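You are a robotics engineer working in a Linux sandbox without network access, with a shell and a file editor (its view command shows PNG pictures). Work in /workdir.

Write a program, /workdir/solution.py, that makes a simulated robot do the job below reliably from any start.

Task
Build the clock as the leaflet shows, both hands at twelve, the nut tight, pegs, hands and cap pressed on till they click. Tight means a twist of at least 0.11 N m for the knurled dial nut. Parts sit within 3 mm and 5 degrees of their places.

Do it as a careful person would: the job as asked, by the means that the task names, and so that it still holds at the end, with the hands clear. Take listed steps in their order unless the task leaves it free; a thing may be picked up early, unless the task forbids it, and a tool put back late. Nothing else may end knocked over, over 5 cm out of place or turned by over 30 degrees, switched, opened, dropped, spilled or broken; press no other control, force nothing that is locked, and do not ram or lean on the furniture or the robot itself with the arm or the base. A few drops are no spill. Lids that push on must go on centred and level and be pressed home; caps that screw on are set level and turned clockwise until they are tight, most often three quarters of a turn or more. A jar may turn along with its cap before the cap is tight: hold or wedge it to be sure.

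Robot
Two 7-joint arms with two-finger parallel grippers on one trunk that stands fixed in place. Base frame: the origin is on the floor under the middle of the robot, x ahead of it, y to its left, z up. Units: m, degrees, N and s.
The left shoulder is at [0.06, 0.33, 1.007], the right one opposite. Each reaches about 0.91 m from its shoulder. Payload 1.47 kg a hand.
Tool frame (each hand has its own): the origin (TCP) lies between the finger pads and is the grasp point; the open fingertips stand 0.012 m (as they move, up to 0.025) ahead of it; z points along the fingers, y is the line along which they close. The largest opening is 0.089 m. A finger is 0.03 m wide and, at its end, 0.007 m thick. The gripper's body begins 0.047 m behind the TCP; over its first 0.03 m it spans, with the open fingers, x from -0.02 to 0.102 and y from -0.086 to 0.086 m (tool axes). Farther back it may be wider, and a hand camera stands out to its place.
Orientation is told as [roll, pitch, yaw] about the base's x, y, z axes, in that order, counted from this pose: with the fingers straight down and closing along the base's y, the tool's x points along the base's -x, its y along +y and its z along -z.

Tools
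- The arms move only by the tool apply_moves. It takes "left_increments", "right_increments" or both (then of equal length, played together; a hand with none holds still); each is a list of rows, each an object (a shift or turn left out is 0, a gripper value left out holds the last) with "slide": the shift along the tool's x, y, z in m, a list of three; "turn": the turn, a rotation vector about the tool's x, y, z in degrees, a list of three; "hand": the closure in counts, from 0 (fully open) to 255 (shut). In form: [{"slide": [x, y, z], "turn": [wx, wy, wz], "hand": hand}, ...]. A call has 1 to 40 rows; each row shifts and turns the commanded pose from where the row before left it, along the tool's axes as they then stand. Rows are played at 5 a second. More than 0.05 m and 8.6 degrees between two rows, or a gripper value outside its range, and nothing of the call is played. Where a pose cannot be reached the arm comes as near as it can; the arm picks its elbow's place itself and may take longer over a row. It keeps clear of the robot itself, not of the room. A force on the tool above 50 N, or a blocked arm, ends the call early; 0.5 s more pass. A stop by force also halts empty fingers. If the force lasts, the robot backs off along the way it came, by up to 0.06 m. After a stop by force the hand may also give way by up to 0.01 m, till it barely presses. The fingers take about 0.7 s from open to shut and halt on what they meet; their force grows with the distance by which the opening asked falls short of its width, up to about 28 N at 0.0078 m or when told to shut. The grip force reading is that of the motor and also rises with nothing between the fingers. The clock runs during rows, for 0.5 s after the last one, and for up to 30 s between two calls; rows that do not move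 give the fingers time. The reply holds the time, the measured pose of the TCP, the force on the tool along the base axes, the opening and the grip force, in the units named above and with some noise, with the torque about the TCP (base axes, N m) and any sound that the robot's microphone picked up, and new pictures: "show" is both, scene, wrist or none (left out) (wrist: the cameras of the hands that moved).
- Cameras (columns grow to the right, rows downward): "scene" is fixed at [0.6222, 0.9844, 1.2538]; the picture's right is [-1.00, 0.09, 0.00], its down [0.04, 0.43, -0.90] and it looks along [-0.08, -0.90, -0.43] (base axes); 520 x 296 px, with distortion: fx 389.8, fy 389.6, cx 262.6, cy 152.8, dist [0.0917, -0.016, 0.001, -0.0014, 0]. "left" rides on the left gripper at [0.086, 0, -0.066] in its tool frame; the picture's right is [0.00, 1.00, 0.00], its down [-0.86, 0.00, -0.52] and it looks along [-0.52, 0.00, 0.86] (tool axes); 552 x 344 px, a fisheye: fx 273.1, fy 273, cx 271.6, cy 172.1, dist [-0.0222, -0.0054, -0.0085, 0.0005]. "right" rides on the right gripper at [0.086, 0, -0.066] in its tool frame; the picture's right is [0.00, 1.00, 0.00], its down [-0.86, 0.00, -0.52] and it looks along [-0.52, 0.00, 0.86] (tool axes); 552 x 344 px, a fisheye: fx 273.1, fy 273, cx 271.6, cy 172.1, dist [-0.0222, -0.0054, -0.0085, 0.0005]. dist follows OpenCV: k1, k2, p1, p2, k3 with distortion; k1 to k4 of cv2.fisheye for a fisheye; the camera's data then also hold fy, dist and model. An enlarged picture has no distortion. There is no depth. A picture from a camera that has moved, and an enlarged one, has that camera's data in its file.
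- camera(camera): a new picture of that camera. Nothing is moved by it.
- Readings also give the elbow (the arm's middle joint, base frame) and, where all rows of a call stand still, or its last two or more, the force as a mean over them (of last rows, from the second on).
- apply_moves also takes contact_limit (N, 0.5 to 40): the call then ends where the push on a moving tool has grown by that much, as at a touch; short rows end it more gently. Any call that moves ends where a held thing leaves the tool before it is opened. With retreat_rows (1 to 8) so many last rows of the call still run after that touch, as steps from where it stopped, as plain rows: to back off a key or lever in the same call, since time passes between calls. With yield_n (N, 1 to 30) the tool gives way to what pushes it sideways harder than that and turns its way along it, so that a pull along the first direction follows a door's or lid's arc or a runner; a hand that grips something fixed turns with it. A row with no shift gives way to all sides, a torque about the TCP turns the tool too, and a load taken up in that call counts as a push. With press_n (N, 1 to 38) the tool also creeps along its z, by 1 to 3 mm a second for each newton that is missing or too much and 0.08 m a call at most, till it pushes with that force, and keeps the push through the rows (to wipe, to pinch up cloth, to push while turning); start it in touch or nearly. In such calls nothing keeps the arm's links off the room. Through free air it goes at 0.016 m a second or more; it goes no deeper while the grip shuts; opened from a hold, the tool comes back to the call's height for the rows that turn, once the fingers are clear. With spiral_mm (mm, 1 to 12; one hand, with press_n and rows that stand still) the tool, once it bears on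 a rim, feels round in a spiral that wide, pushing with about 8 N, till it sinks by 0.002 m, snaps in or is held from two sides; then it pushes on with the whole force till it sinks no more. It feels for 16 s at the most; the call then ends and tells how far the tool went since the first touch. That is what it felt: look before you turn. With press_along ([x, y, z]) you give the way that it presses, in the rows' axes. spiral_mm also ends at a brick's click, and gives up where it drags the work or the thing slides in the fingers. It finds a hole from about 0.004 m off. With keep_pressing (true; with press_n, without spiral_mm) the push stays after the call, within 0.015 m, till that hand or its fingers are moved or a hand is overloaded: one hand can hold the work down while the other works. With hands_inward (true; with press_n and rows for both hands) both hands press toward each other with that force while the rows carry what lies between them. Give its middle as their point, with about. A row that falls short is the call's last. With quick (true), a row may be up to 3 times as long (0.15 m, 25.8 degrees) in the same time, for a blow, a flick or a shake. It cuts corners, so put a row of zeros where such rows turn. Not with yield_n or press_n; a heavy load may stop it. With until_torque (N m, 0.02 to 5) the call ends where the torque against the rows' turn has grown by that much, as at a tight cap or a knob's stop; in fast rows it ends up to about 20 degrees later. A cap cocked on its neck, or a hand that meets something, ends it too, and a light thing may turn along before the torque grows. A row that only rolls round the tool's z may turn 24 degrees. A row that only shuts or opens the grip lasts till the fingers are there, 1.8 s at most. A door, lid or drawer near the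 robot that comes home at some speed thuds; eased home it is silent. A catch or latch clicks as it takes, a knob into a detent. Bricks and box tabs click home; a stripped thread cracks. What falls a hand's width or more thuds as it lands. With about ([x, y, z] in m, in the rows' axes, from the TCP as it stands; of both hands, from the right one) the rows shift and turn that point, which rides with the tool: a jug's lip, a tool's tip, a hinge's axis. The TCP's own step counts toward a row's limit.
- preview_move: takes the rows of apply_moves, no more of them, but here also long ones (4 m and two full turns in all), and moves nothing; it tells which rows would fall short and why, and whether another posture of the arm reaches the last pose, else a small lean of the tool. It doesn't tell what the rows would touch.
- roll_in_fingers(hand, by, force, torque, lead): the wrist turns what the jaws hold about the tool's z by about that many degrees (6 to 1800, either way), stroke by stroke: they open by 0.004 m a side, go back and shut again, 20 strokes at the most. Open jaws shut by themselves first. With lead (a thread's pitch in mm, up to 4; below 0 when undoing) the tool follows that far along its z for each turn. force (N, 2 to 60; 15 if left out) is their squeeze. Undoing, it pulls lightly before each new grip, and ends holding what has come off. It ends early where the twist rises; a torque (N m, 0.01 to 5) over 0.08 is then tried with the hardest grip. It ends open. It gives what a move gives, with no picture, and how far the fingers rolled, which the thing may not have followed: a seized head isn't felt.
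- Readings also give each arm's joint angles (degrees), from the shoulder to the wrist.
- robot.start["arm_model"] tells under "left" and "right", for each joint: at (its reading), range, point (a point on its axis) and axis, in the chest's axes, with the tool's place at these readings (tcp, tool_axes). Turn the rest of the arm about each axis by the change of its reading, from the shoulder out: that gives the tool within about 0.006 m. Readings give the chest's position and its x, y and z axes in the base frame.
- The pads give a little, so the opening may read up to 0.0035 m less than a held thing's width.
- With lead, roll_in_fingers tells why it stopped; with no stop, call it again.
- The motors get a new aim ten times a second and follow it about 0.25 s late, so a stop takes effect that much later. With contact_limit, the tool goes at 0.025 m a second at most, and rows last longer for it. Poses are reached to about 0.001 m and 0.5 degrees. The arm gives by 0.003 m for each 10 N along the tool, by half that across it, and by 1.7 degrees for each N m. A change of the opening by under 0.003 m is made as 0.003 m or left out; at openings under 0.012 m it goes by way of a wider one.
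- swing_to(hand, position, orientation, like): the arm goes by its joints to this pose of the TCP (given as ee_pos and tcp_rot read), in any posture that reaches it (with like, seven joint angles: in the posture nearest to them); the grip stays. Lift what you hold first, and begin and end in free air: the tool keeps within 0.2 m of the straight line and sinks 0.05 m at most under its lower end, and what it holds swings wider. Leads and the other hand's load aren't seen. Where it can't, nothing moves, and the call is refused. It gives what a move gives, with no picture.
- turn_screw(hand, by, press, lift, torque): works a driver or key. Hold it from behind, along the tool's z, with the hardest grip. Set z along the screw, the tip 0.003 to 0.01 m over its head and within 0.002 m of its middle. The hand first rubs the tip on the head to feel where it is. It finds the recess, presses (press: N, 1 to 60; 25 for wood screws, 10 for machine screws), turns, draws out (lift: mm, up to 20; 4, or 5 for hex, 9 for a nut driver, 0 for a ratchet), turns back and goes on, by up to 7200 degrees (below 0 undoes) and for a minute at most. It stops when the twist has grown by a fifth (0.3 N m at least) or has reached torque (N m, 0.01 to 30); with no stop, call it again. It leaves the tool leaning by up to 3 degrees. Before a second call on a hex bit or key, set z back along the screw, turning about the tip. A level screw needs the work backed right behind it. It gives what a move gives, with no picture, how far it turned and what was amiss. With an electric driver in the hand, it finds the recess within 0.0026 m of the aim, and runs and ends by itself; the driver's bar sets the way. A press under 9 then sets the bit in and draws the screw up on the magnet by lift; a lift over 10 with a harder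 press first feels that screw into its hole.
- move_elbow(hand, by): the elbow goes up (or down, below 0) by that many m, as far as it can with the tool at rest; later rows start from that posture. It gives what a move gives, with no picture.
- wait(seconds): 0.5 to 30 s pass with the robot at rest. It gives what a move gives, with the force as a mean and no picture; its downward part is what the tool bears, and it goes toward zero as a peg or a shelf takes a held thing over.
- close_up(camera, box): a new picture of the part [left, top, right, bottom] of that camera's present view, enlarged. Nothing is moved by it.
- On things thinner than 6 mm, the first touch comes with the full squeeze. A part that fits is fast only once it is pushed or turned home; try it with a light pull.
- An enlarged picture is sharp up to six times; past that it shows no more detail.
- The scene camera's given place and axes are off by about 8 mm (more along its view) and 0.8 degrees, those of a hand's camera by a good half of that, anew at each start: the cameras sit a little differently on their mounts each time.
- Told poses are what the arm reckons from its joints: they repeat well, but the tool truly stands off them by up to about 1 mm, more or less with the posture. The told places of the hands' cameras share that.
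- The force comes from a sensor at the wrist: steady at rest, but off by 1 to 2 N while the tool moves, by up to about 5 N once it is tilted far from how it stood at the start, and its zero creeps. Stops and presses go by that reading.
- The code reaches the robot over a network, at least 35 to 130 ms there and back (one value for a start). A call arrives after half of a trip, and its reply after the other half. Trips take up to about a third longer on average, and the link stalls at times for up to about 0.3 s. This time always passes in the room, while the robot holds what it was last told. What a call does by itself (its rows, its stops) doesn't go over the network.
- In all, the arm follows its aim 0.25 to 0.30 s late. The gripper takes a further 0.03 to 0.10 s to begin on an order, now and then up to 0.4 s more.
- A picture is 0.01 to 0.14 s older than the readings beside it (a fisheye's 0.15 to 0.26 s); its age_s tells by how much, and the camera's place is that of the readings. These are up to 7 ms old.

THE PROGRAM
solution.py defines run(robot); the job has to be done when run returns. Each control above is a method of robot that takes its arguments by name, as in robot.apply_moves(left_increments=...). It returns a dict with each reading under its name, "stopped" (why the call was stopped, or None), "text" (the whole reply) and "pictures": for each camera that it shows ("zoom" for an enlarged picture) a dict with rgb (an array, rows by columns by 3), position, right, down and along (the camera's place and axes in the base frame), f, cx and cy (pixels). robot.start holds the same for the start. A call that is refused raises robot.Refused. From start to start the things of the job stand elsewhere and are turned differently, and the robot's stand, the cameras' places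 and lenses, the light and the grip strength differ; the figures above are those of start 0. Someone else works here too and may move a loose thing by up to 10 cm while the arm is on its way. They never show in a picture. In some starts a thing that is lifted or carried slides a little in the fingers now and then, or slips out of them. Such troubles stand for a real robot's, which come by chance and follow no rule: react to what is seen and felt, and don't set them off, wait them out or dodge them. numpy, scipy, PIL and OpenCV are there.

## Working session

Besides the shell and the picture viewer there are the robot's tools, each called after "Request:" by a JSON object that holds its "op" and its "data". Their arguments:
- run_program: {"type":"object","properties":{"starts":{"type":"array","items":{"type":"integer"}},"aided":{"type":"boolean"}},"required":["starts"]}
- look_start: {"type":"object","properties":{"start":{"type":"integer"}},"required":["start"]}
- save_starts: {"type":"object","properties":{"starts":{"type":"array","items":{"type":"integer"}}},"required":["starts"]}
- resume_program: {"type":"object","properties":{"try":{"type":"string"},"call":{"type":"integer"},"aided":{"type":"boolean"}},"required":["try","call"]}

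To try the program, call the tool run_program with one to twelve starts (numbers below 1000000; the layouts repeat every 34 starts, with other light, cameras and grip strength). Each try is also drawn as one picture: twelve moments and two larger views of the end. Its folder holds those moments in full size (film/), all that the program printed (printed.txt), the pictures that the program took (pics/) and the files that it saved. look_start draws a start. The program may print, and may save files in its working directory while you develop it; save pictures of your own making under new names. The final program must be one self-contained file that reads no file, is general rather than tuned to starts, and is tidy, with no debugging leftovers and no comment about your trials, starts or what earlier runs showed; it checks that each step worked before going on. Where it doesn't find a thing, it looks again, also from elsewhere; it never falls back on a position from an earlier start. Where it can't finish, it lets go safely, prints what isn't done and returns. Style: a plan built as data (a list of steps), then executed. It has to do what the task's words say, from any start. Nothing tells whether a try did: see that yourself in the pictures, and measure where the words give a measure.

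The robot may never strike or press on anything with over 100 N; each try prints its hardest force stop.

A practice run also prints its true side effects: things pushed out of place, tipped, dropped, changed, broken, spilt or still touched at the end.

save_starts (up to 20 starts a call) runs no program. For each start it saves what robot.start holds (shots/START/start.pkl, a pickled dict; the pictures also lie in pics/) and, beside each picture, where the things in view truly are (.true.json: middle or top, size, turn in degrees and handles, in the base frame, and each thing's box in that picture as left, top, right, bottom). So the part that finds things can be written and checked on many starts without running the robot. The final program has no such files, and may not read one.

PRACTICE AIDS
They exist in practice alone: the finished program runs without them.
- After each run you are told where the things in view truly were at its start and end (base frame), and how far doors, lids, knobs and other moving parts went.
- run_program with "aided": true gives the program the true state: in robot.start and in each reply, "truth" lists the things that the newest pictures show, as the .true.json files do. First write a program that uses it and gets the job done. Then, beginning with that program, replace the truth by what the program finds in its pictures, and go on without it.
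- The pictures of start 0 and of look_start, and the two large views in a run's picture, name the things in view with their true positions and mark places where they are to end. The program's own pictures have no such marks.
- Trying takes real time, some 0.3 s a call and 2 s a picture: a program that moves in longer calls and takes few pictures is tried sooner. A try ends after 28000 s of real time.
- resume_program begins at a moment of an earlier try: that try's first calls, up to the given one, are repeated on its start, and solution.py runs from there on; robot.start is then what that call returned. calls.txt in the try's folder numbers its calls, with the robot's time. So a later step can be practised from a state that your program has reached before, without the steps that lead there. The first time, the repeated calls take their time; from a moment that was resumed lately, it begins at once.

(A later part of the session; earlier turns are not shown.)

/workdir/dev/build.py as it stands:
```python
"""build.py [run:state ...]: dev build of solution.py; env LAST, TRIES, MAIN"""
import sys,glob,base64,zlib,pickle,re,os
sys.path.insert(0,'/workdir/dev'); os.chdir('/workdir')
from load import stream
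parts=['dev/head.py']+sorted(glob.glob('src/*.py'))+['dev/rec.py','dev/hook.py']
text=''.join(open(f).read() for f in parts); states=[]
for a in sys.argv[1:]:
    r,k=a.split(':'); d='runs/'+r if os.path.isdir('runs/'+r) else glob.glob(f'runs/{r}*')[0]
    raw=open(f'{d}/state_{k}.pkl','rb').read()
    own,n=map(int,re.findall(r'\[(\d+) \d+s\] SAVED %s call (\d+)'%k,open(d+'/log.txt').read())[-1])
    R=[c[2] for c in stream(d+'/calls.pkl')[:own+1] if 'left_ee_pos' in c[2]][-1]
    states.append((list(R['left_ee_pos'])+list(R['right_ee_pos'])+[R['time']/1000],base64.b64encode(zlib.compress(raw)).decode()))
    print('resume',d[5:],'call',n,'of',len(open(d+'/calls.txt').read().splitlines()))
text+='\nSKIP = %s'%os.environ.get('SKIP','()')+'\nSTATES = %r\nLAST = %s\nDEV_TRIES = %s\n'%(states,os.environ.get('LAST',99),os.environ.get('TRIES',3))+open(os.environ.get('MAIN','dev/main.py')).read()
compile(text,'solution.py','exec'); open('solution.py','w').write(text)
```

```bash
cd /workdir && sed -n 1,300p src/f_steps.py
```

```text
# ---------------------------------------------------------------- the steps

class Step:
    """One step of the leaflet: a part is put in its place, seen to sit there, and made fast."""

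    kind, seat = None, 0.0         # the kind of part, and the height of its underside in the clock
    lows, tilts = (1.2, 3.0, 4.5), (32, 42, 22, 52)

    def __init__(self, bench):
        self.bench, self.arm = bench, bench.right
        self.part = self.kind and self.kind(bench.mm)

    def attempt(self, again):
        if not (again and self.part and self.sits()):
            self.place()
            if not self.sits():
                raise Trouble("the part does not sit in its place")
        self.fasten()

    def place(self):
        raise NotImplementedError

    def fasten(self):
        pass

    def give_up(self):
        """Puts down what is still held."""
        for arm in self.bench.arms:
            if arm.grip:
                self.bench.lay_down(arm, *self.bench.free_room(arm))

    def home(self, arm):
        """The part's pose in the finished clock."""
        return self.bench.on_clock(arm, self.seat)

    def goal(self, arm, grip, home):
        return grip.tool(home) if self.part.keyed else grip.upright(home.p, arm.bearing(home.p))

    def can_place(self, arm, grip):
        goal = self.goal(arm, grip, self.home(arm))
        return arm.reaches(goal + [0.004, 0, -0.01]) and arm.reaches(goal + [0.004, 0, 0.07])

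    def grips(self, arm, pose):
        """The grips with which this arm can take the part from its pose into the clock."""
        if not is_upright(pose):
            return []
        heading = heading_of(pose.R[:, 0]) if self.part.keyed else arm.bearing(pose.p)
        return [grip for grip in upright_grips(self.part, pose, heading, self.lows, self.tilts)
                if self.can_place(arm, grip)]

    def take(self):
        self.arm = self.bench.take(self.part, self.grips)
        return self.arm

    def measure(self):
        """Looks at the clock; returns the part's pose against its home, or None if it is not about there."""
        view, home = self.bench.sight_clock(self.arm), self.home(self.arm)
        view = self.arm.view(home.p, self.part.extent + 0.01)
        pose, quality = self.part.fit([view], home, (1, 1, 3, 0, 0, 4))
        log('sits', pstr(home.inverse() @ pose), round(quality, 2), round(self.part.likeness([view], pose), 1))
        show(view, [self.part.solid(pose)], 'sits')
        return home.inverse() @ pose if quality > 0.4 else None

    def sits(self):
        off = self.measure()
        return off is not None and np.linalg.norm(off.p[:2]) < 2.5 * MM


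class FindCase(Step):
    """The case stays where it stands; it serves to calibrate the cameras."""

    def place(self):
        for arm in (self.bench.left, self.bench.right):
            self.bench.calibrate_arm(arm)

    def sits(self):
        return np.linalg.norm(self.bench.left.clock.p - self.bench.right.clock.p) < 4 * MM


class SurveyPegs(Step):
    """A look over the pegs tells where their tray is, and the shades of their paints in this light."""

    def place(self):
        bench, self.shades = self.bench, {"orange": [], "teal": []}
        for shift in [(-0.06, -0.28), (-0.06, -0.36), (-0.06, -0.18), (0.03, -0.3)]:
            spot = bench.middle + [*shift, 0]
            arm, view = bench.overview(spot)
            show(view, [], 'over')
            for colour, shades in self.shades.items():
                peg = Peg(bench.mm, colour)
                poses = sorted((pose for _, pose in bench.spot(arm, view, peg, spot)),
                               key=lambda pose: -peg.likeness([view], pose))
                shades += [view.shade_at(pose(circle(3, peg.height / 2) * bench.mm)) for pose in poses[:3]]
            if self.sits():
                for arm in bench.arms:
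                    arm.shades.update({colour: tuple(np.median(shades, axis=0))
                                       for colour, shades in self.shades.items()})
                log('shades', {colour: np.round(shades, 2).tolist() for colour, shades in self.shades.items()})
                return

    def sits(self):
        return min(len(shades) for shades in self.shades.values()) >= 5


class ClearRoundCase(Step):
    """Small parts that lie where the dial will overhang are moved to a free place."""

    def strays(self):
        bench = self.bench
        arm, view = bench.overview(bench.right.clock.p + [0, -0.1, 0])
        return [(part, pose.p) for part in (Peg(bench.mm, "teal"), Peg(bench.mm, "orange"), Cap(bench.mm))
                for doubts, pose in bench.spot(arm, view, part, bench.right.clock.p + [0, -0.1, 0])
                if doubts < 1 and 72 < apart(pose.p, arm.clock.p) / bench.mm < DIAL_RADIUS + 24]

    def place(self):
        bench, self.moved = self.bench, self.strays()
        for part, spot in self.moved:
            found = bench.inspect(bench.right, part, spot)
            if found:
                bench.relocate(bench.right, part, *found)

    def sits(self):
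        return not (self.moved and self.strays())


class FitMovement(Step):
    kind, seat = Movement, POCKET_FLOOR

    def grips(self, arm, pose):
        width, heading = self.part.width * self.part.mm, heading_of(pose.R[:, 0])
        grips = [Grip(self.part, pose, pinch(pose.p + 7.5 * MM * UP, heading, tilt, width, back * MM),
                      width, 10 * MM, abs(tilt - 30) / 100)
                 for tilt, back in ((12, 13), (20, 10), (28, 7.5), (34, 7.5), (40, 7.5))]
        return [grip for grip in grips if self.can_place(arm, grip)]

    def place(self):
        bench, arm = self.bench, self.take()
        bench.travel(arm, arm.grip.tool(self.home(arm)) + arm.clock.R @ [-0.03, 0, 0.06])
        if not bench.see_clock(arm, arm.view(bench.on_clock(arm, CASE_TOP).p, 0.11)):
            raise Trouble("the case is not where it was")
        bench.look_in_hand(arm, self.part, (2, 2, 0.3, 0.3, 1, 1))
        goal = arm.grip.tool(self.home(arm))
        bench.travel(arm, goal + 0.035 * UP, rest=0)
        if arm.lower(goal + 0.015 * UP, 4, 4 * MM) > 2 * MM:
            raise Trouble("the case is not where it was")
        bench.feel_in(arm, goal + -2 * MM * UP, 0.016, 4.5 * MM, 1.2 * MM)
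        bench.release(arm)
        bench.landmark = self.part, self.seat


class Threaded(Step):
    """A part that goes over the shaft."""

    rest, slack = 0.0, 0.0         # how far above its seat it is let down to, and how much higher it may stick

    def over_shaft(self):
        """Brings the part over the shaft's tip; returns the tool's pose with the part at home."""
        bench, arm = self.bench, self.take()
        above = (SHAFT_TIP + 8 - self.seat) * bench.mm * UP
        goal = self.goal(arm, arm.grip, self.home(arm))
        bench.travel(arm, goal + (above + 0.03 * np.cross(goal.R[:, 1], UP) + 0.011 * self.part.keyed * goal.R[:, 1]))
        home = self.home(arm) + (bench.find_shaft(arm) - arm.clock.p)
        self.look_in_hand(arm)
        goal = self.goal(arm, arm.grip, home)
        arm.move(goal + above, step=0.015)
        return goal

    def look_in_hand(self, arm):
        self.bench.look_in_hand(arm, self.part, (2, 2, 0.3, 0.5, 2, 3))

    def thread(self):
        goal, mm = self.over_shaft(), self.bench.mm
        start = (SHAFT_TIP + 2.5 - self.seat - self.rest) * mm
        return self.bench.feel_in(self.arm, goal + self.rest * mm * UP, start, self.slack * mm, 0.8 * MM)

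    def place(self):
        self.thread()
        self.bench.release(self.arm, 9 * MM)


class FitRubberWasher(Threaded):
    kind, seat, rest, slack = RubberWasher, MOVEMENT_TOP, 5.0, 13.0
    lows, tilts = (-2.5,), (45, 52)

    def look_in_hand(self, arm):
        pass

    def fasten(self):
        """Rubber clings to the thread, so the fingers, astride the shaft, slide it down."""
        bench, opening = self.bench, 13.5 * MM
        arm = self.arm = bench.arm_for(self.arm.clock.p)
        top = bench.on_clock(arm, self.seat + self.part.height).p
        for tilt in range(0, 40, 2):
            goal = pinch(top, arm.bearing(top), tilt, opening, back=(15 if tilt == 0 else 6) * MM)
            if arm.reaches(goal + -3 * MM * UP):
                break
        bench.travel(arm, goal + 0.05 * UP, opening=opening)
        arm.settle(goal + 0.042 * UP, 0.5 * MM, 3)
        arm.lower(goal + -1.5 * MM * UP, 4, 2.5 * MM)
        log('ram', tilt, mm3(arm.pose.p - goal.p))
        arm.rise(0.06)


class FitDial(Step):
    """The left hand takes the dial by its near rim; the right hand's camera guides it over the shaft."""

    kind, seat = Dial, CASE_TOP

    def find(self):
        bench, part = self.bench, self.part
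        for shift in [(0.04, 0.32), (0.04, 0.42), (0.04, 0.22), (-0.06, 0.32), (0.12, 0.32), (0, 0.1)]:
            spot = bench.middle + [*shift, 0]
            for _ in range(3):
                arm, view = bench.overview(spot)
                show(view, [], 'dial')
                poses = part.guesses(view, bench.on_table(arm, spot, part.rests[0]), 0.2)
                if not poses:
                    break
                if apart(poses[0].p, spot) < 0.03:
                    return part.fit_holes(view, poses[0])
                spot = poses[0].p
        raise Trouble("the dial is not found")

    def at_rim(self, rim, heading, lever, lifted, pitch, opening, gap=0.0):
        """The tool's pose, pitched down, with its lower finger under the rim; the dial is lifted about a pivot."""
        R, way = lean(heading, 90 - pitch) @ spin(UP, -90), level(heading)
        edge = rim + lever * (way - spin(np.cross(UP, way), lifted) @ way)
        across = spin(np.cross(UP, way), pitch) @ UP
        return Pose(edge + (opening / 2 - gap) * across + (0.016 - tip_reach(opening)) * R[:, 2], R)

    def lift(self, arm):
        bench, thickness, pose = self.bench, self.part.thickness * self.bench.mm, self.find()
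        log('dial', pstr(pose), (pose.p[2] - arm.clock.p[2]) / bench.mm)
        pose = Pose(bench.on_table(arm, pose.p, self.part.rests[0]), spin(UP, heading_of(pose.R[:, 0])))
        heading = heading_of(pose.R[:, 0])
        rim, lever = pose.p - DIAL_RADIUS * bench.mm * level(heading), (DIAL_RADIUS + 35) * bench.mm
        first = self.at_rim(rim, heading, lever, 0, 35, 0.026, 0.004)
        before = first + -0.03 * level(heading)
        bench.travel(bench.use(arm), before + 0.03 * UP, opening=0.026)
        if arm.move(before, first, step=4 * MM, contact_limit=4)["stopped"]:
            arm.shift(-0.03 * level(heading), step=0.01)
            raise Trouble("something is in the way of the dial")
        angles = [(16 * share, 35 - 19 * share) for share in np.linspace(0, 1, 13)]
        openings = [0.004 + (0.016 * np.sin(np.radians(pitch - lifted)) + thickness) / np.cos(np.radians(pitch - lifted))
                    for lifted, pitch in angles]
        rows = arm.rows([self.at_rim(rim, heading, lever, *angle, opening)
                         for angle, opening in zip(angles, openings)], 0.05, 8)
        for row, opening in list(zip(rows, openings))[::4]:
            row["hand"] = arm.counts(opening)
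        arm.play(rows)
        arm.move(self.at_rim(rim, heading, lever, 16, 16, thickness), opening=0, rest=4)
        log('dial grip', 'w %.1f' % (arm.opening * 1000), arm.force, arm.joints)
        pivot = rim + lever * level(heading)
        arm.grip = Grip(self.part, pose.turned(np.cross(UP, level(heading)), 16, pivot), arm.pose, thickness, 0)
        arm.shift(0.06 * UP, step=8 * MM)
        bench.check_hold(arm)

    def watch(self, arm, eye):
        """Corrects the dial's pose in the fingers by the other hand's camera."""
        view = eye.view(self.bench.on_clock(eye, 40).p, 0.125)
        seen = self.part.fit_holes(view, arm.pose @ arm.grip.held)
        log('watch', pstr((arm.pose @ arm.grip.held).inverse() @ seen))
        show(view, [self.part.solid(seen)], 'watch')
        arm.grip.held = arm.pose.inverse() @ seen

    def place(self):
        bench, arm, eye = self.bench, self.bench.left, self.bench.right
        if not arm.grip:
            self.lift(arm)
        bench.sight_clock(eye)
        middle = bench.on_clock(eye, 35).p
        bench.look_from(eye, middle, 0.28, 45, 8, turn=75 - eye.bearing(middle))
        eye.jaws(0)
        if not bench.see_clock(eye, eye.view(middle, 0.125)):
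            raise Trouble("the case is not where it was")
        goal = lambda height: arm.grip.tool(bench.on_clock(eye, height) @ Pose(R=spin([0, 1, 0], 10)))
        arm.move(goal(95), goal(70), step=0.025, rest=3)
        log('dial over', arm.joints)
        for _ in range(2):
            self.watch(arm, eye)
            arm.settle(goal(62), 0.3 * MM, 5)
        bench.feel_in(arm, goal(48), 14 * bench.mm, 2 * MM, 1.5 * MM)
        self.watch(arm, eye)
        bench.feel_in(arm, goal(35.5), 12.5 * bench.mm, 2 * MM, 0.7 * MM)
        view = eye.view(middle, 0.125)
        log('hanger %.2f' % hanger_shown(view, eye.clock, bench.mm))
        show(view, [], 'hanger')
        if hanger_shown(view, eye.clock, bench.mm) < 0.15:
            raise Trouble("the case is not where it was")
        bench.face, bench.landmark = DIAL_TOP, (Sleeve(bench.mm), 0.0)
        self.ease_down(arm, 10, 160 * bench.mm)

    def ease_down(self, arm, slope, lever):
        """The fingers open and sink from under the rim of the sloping dial, whose far side bears already."""
        heading = heading_of(arm.pose.R[:, 2])
        rim = arm.pose.p - self.at_rim(np.zeros(3), heading, lever, slope, slope, arm.grip.width).p
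        arm.grip = None
        for lifted, pitch, opening in ((9.5, 12, 0.010), (7, 22, 0.022), (3, 30, 0.036), (-1, 35, 0.044)):
```

```bash
cd /workdir && sed -n 301,540p src/f_steps.py; cat dev/head.py dev/main.py dev/hook.py dev/rec.py
```

```text
            arm.move(self.at_rim(rim, heading, lever, lifted, pitch, opening), opening=opening, step=3 * MM, sweep=2)
        back = arm.pose + -0.04 * level(heading)
        arm.move(back, back + 0.1 * UP, step=0.01)

    def sits(self):
        bench, eye = self.bench, self.bench.right
        if bench.face != DIAL_TOP:
            return False
        view = bench.sight_clock(eye)
        off = self.home(eye).inverse() @ self.part.fit_holes(view, self.home(eye))
        log('sits', pstr(off))
        return np.linalg.norm(off.p) < 3 * MM and np.linalg.norm(Pose().turn_to(off)) < 2

    def give_up(self):
        arm = self.bench.left
        if arm.grip:
            self.bench.park(arm)
            arm.lower(arm.grip.tool(arm.grip.source), 3, 3 * MM)
            self.ease_down(arm, 16, (DIAL_RADIUS + 35) * self.bench.mm)


class Pressed(Step):
    """A part that is pushed home till it clicks: in the grip first, and then with the fingertips."""

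    travel, astride, clicked = 0.0, 0.0, False

    def press_in_grip(self, height):
        arm, arm.clicked = self.arm, False
        point, arm.grip = arm.grip.held.p, None
        arm.press(26, height + 2 * MM, point)
        self.bench.release(arm)
        self.clicked = arm.clicked

    def fasten(self):
        if not self.clicked:
            arm = self.arm = self.bench.arm_for(self.home(self.arm).p)
            arm.clicked, top = False, self.home(arm).p + self.part.height * self.bench.mm * UP
            height = self.bench.push_home(arm, top, self.astride, self.travel * self.bench.mm)
            self.clicked = arm.clicked or -3 * MM < height < -1.0 * MM
            if not (self.clicked and self.sits()):
                raise Trouble(f"the {self.part.name} has not clicked")


class FitPeg(Pressed):
    lows, tilts, travel = (2.0,), (25, 35, 45, 55), Peg.stem

    def __init__(self, bench, colour, hour):
        super().__init__(bench)
        self.part, self.hour = Peg(bench.mm, colour), hour

    def home(self, arm):
        return Pose(self.bench.hole(arm, self.hour))

    def tilt_for(self, arm):
        """The least lean with which an arm reaches the hole; None if it does not."""
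        home, width = self.home(arm), self.part.width * self.part.mm
        return next((tilt for tilt in range(30, 61, 5) if self.can_place(
            arm, Grip(self.part, home, pinch(home.p, arm.bearing(home.p), tilt, width), width, 0))), None)

    def grips(self, arm, pose):
        if abs(pose.R[2, 2]) < 0.15 and self.tilt_for(self.bench.other(arm)):
            return stem_grips(self.part, pose)
        return super().grips(arm, pose)

    def place(self):
        bench, arm, stem = self.bench, self.take(), Peg.stem * self.bench.mm
        if arm.grip.width < Peg.radius * bench.mm:
            arm = self.arm = bench.hand_over(arm, self.tilt_for(bench.other(arm)))
        hole = self.home(arm).p
        bench.travel(arm, self.goal(arm, arm.grip, Pose(hole)) + (0.033 * UP - 0.02 * level(arm.bearing(hole))))
        view = arm.view(hole, 0.03)
        holes = dark_holes(Chart(view, Pose(hole), 0.01, 0.15 * MM), 2.9 * bench.mm)
        log('hole', mm3(holes - hole))
        show(view, [], 'hole')
        if not len(holes):
            raise Trouble(f"the hole at {self.hour} is not where it was")
        bench.look_in_hand(arm, Crown(self.part), (2, 2, 0.3, 1, 1, 0))
        goal = self.goal(arm, arm.grip, Pose(holes[0]))
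        beside = goal + 5.5 * MM * unit((arm.clock.p - hole) * [1, 1, 0])
        arm.move(beside + (stem + 6 * MM) * UP, step=0.01)
        face = arm.lower(beside)
        log('face %.1f' % ((face - stem) * 1000))
        arm.rise(2 * MM)
        self.press_in_grip(bench.feel_in(arm, goal, face + 2 * MM, face - 1.2 * MM, 2 * MM))

    def fasten(self):
        super().fasten()
        self.bench.pegs[self.hour] = self.part.colour
        self.bench.laid.pop(self.part.name, None)


class FitBrassWasher(Threaded):
    kind, seat, rest, slack = BrassWasher, DIAL_TOP, 4.6, 2.5
    lows, tilts = (-3.0,), (35, 45, 52)


class FitNut(Threaded):
    kind, seat, rest, slack = Nut, 29.0, 1.0, 4.2
    twist = 0.13                   # N m, to be read at least

    def at_nut(self, arm, turn, tilt):
        """The tool's pose with the TCP on the shaft and the fingertips beside the nut."""
        foot = self.bench.on_clock(arm, self.seat + 1.8).p
        pose = Pose(foot, lean(arm.bearing(foot) + turn, tilt))
        return pose + (foot[2] - lowest(pose, finger_boxes(self.part.width * self.part.mm))) * UP

    def turn(self, arm, angles, **options):
        """Turns clockwise about the shaft, pushing down so that the case stays put."""
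        down = -arm.pose.R.T @ UP
        return arm.play([{"turn": (angle * down).tolist()} for angle in angles],
                        press_n=7, press_along=down.tolist(), **options)

    def try_twist(self, arm, idle):
        """Turns on in small steps until the pads slip; returns the twist that the nut took."""
        twists = []
        for _ in range(14):
            self.turn(arm, (2.5, 0, 0, 0), keep_pressing=True)
            twists.append(arm.moment[2] - idle)
            if len(twists) > 4 and not 0.06 < np.mean(twists[-3:]) < 0.19:
                break
        log('twists', np.round(twists, 2))
        return np.mean(twists[-min(6, len(twists) - 2):])

    def fasten(self):
        bench = self.bench
        arm = self.arm = bench.arm_for(self.arm.clock.p)
        opening = self.part.width * bench.mm + 8 * MM
        bench.sight_clock(arm)
        tilt = next((tilt for tilt in range(6, 40, 2) if arm.reaches(self.at_nut(arm, 60, tilt) + [0.004, 0, -0.008])
                     and arm.reaches(self.at_nut(arm, -60, tilt) + [0.004, 0, -0.008])), 40)
        start, stiff = self.at_nut(arm, 60, tilt), False
        bench.travel(arm, start + 0.04 * UP, opening=opening)
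        if arm.lower(start, 4, 4 * MM) > 2 * MM:
            raise Trouble("the nut is not where it was")
        for _ in range(26):
            arm.settle(start, 0.35 * MM, 3)
            idle = np.mean([arm.shift(np.zeros(3)) and arm.moment[2] for _ in range(6)]) if stiff else 0.0
            arm.jaws(0)
            if arm.opening < opening - 0.012:
                raise Trouble("the nut is not in the fingers")
            tight = stiff and self.try_twist(arm, idle) > self.twist
            stiff = not stiff and bool(self.turn(arm, [5] * 24, until_torque=0.11)["stopped"])
            log('stroke', tilt, stiff, tight, arm.moment, mm3(arm.pose.p - start.p))
            arm.shift(np.zeros(3))
            arm.jaws(opening)
            if tight:
                return arm.rise(0.05)
            arm.move(start + MM * UP, rest=0)
        raise Trouble("the nut does not get tight")


class FitHand(Threaded, Pressed):
    astride = 7 * MM

    def place(self):
        self.press_in_grip(self.thread())

    def fasten(self):
        super().fasten()
        self.bench.landmark = self.part, self.seat


class FitHourHand(FitHand):
    kind, seat, slack, travel = HourHand, 38.0, 5.5, 7.0


class FitMinuteHand(FitHand):
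    kind, seat, slack, travel = MinuteHand, 45.4, 9.0, 13.0


class FitCap(Threaded, Pressed):
    kind, seat, travel = Cap, 52.3, 7.0

    def look_in_hand(self, arm):
        self.bench.look_in_hand(arm, Crown(self.part), (2, 2, 0.3, 1, 1, 0))

    def place(self):
        goal, arm = self.over_shaft(), self.arm
        beside = goal + 4.2 * self.bench.mm * goal.R[:, 1]
        arm.settle(beside + 0.01 * UP, 0.4 * MM, 3)
        tip = arm.lower(beside)
        log('tip %.1f' % (tip * 1000))
        arm.rise(2 * MM)
        self.press_in_grip(self.bench.feel_in(arm, goal, tip + 2 * MM, tip - 1.2 * MM, 0.9 * MM))


# ---------------------------------------------------------------- the job

PLAN = [
    ("find the case", FindCase),
    ("look over the pegs", SurveyPegs),
    ("clear the table round the case", ClearRoundCase),
    ("put the movement in the case", FitMovement),
    ("put the rubber washer on the shaft", FitRubberWasher),
    ("put the dial on", FitDial),
    *[(f"press an orange peg in at {hour}", FitPeg, "orange", hour) for hour in (12, 3, 6, 9)],
    *[(f"press a teal peg in at {hour}", FitPeg, "teal", hour) for hour in (1, 2, 4, 5, 7, 8, 10, 11)],
    ("put the brass washer on the shaft", FitBrassWasher),
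    ("screw the nut tight", FitNut),
    ("press the hour hand on at twelve", FitHourHand),
    ("press the minute hand on at twelve", FitMinuteHand),
    ("press the cap on", FitCap),
]
TRIES = 8


def succeeds(robot, action, *details):
    try:
        action(*details)
        return True
    except (Trouble, robot.Refused) as trouble:
        log('TROUBLE', trouble)
        print("  trouble:", trouble)
        return False


def carry_out(robot, step):
    """Does a step, again if need be, or else lets go safely; tells whether it is done."""
    for count in range(TRIES):
        if succeeds(robot, step.attempt, count > 0):
            return True
        succeeds(robot, step.bench.recover)
    succeeds(robot, step.give_up)
    return False


def run(robot):
    bench, left_over = Bench(robot), []
    for name, kind, *details in PLAN:
        if left_over or not carry_out(robot, kind(bench, *details)):
            left_over.append(name)
    for arm in bench.arms:
        succeeds(robot, bench.park, arm)
    print("Not done: " + "; ".join(left_over) if left_over else "The clock is built.")
import sys, types
__name__ = 'sol'
class _M(types.ModuleType):
    def __getattr__(s, k):
        try: return globals()[k]
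        except KeyError: raise AttributeError(k)
sys.modules['sol'] = _M('sol')
def run(robot):
    job = restore(robot); B, first = job if job else (Bench(REC), 0)
    global TRIES
    TRIES = DEV_TRIES; ok = True; t0 = time.time()
    try:
        for i, (name, kind, *details) in list(enumerate(PLAN))[first:LAST]:
            if i in SKIP: continue
            log('=====', i, name, 'cpu %.0f' % time.process_time())
            if i > first: save((B, i), str(i))
            if not carry_out(REC, kind(B, *details)): print('FAILED', i, name); ok = False; break
        if ok and LAST < len(PLAN): save((B, LAST), str(LAST))
        else:
            for arm in B.arms: succeeds(REC, B.park, arm)
            if ok: print('built')
    except Exception:
        log(traceback.format_exc()); print('CRASH', traceback.format_exc()[-300:])


def save(job, name):
    with open('state_%s.pkl' % name, 'wb') as f: pickle.dump((REC.n + REC.n0, job), f)
    log('SAVED', name, 'call', REC.n + REC.n0)
def restore(robot):
    global REC
    if not STATES or robot.start.get('time', 1) < 0.5:
        REC = Recorder(robot); REC.n0 = 0; return None
    REC = Recorder(robot)
    R = robot.start if 'left_ee_pos' in robot.start else REC.wait(seconds=0.5)
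    STATE = min(STATES, key=lambda s: np.linalg.norm(np.r_[R['left_ee_pos'], R['right_ee_pos'], R['time'] / 1000] - s[0]))[1]
    n, job = pickle.loads(zlib.decompress(base64.b64decode(STATE))); REC.n0 = n
    for a in job[0].arms: a.__dict__.setdefault('shades', dict(PALETTE))
    return job
def mm3(v): return (np.round(np.asarray(v) * 1000, 1) + 0.0).tolist()
def note(arm, what, reply=None):
    log(what, 'p', mm3(arm.pose.p), 'F', arm.force.tolist(), 'w %.1f' % (arm.opening * 1000), *([[l.split('; the commanded')[0][:170] for l in said(reply) if not l.startswith('stops so')]] if reply else []))
def show(view, groups=(), name=None):
    """draws outlines over a view and saves it"""
    im = np.clip(view.rgb, 0, 255).astype(np.uint8).copy()
    for pieces in groups:
        ends, sh, n = outline(view, pieces, 4.0)
        for p in view.pixels(between(pieces, ends, sh)):
            x, y = np.round(p).astype(int)
            if 0 < x < im.shape[1] and 0 <= y < im.shape[0]: im[y, x] = 255; im[y, x - 1] = 0
    cv2.imwrite('d%04d_%s.jpg' % (REC.n + REC.n0, name), im[:, :, ::-1], [cv2.IMWRITE_JPEG_QUALITY, 92])
def posed(part, pose): return [pose(part.mm * p) for p in part.pieces]
def pstr(pose): return mm3(pose.p), np.round(Rotation.from_matrix(pose.R).as_rotvec(degrees=True), 1).tolist()
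_TR = []
def trace(*a): _TR.append(':'.join(str(float(x)).rstrip('0').rstrip('.') for x in a))
def traced():
    s = ' '.join(_TR); _TR.clear(); return s


# ---- development harness
import pickle, time, traceback, base64, zlib
np.set_printoptions(precision=4, suppress=True, linewidth=170)
_LOG = []
def log(*a):
    with open('log.txt', 'a') as f: print('[%d %.0fs]' % (REC.n, REC.t), *a, file=f)
def keep(tag, **kw):
    with open('keep.pkl', 'ab') as f: pickle.dump(dict(tag=tag, n=REC.n, npic=REC.npic, **kw), f)
class Recorder:
    def __init__(s, robot, n=0):
        s._r = robot; s.start = robot.start; s.Refused = robot.Refused; s.n = n; s.npic = 0; s.t = 0; s.truth = {}; s.last = None
        s._put('start', {}, robot.start)
    def _put(s, name, kw, reply):
        r = {k: v for k, v in reply.items() if k != 'pictures'}
        r['pictures'] = {c: {k: v for k, v in p.items() if k != 'rgb'} for c, p in reply.get('pictures', {}).items()}
        s.npic += len(r['pictures']); s.t = reply.get('time', s.t); s.last = reply
        if reply.get('pictures'):
            for t in reply.get('truth', []): s.truth[t['name'], tuple(t['centre'])] = t
        with open('calls.pkl', 'ab') as f: pickle.dump((name, kw, r), f)
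    def __getattr__(s, name):
        if name.startswith('__'): raise AttributeError(name)
        def call(**kw):
            try: reply = getattr(s._r, name)(**kw)
            except s.Refused as e:
                log('REFUSED', name, e); raise
            s.n += 1; s._put(name, kw, reply)
            return reply
        return call
    def __reduce__(s): return (_rec, ())
def _rec(): return REC
def things(name): return [t for t in REC.truth.values() if name in t['name']]
def said(reply):
    return [l for l in reply['text'].split('\n') if l.strip() and not l.startswith(('left_', 'right_', 'time', 'chest', 'left joints', 'right joints'))]
```

```bash
cd /workdir && cp -r src /tmp/src_044 && TRIES=5 python dev/build.py && wc solution.py && df -h /workdir | tail -1 && du -sh runs
```

```text
  2324  13055 111014 solution.py
/dev/vda        252G  3.8G   78G   5% /
2.3G	runs
```

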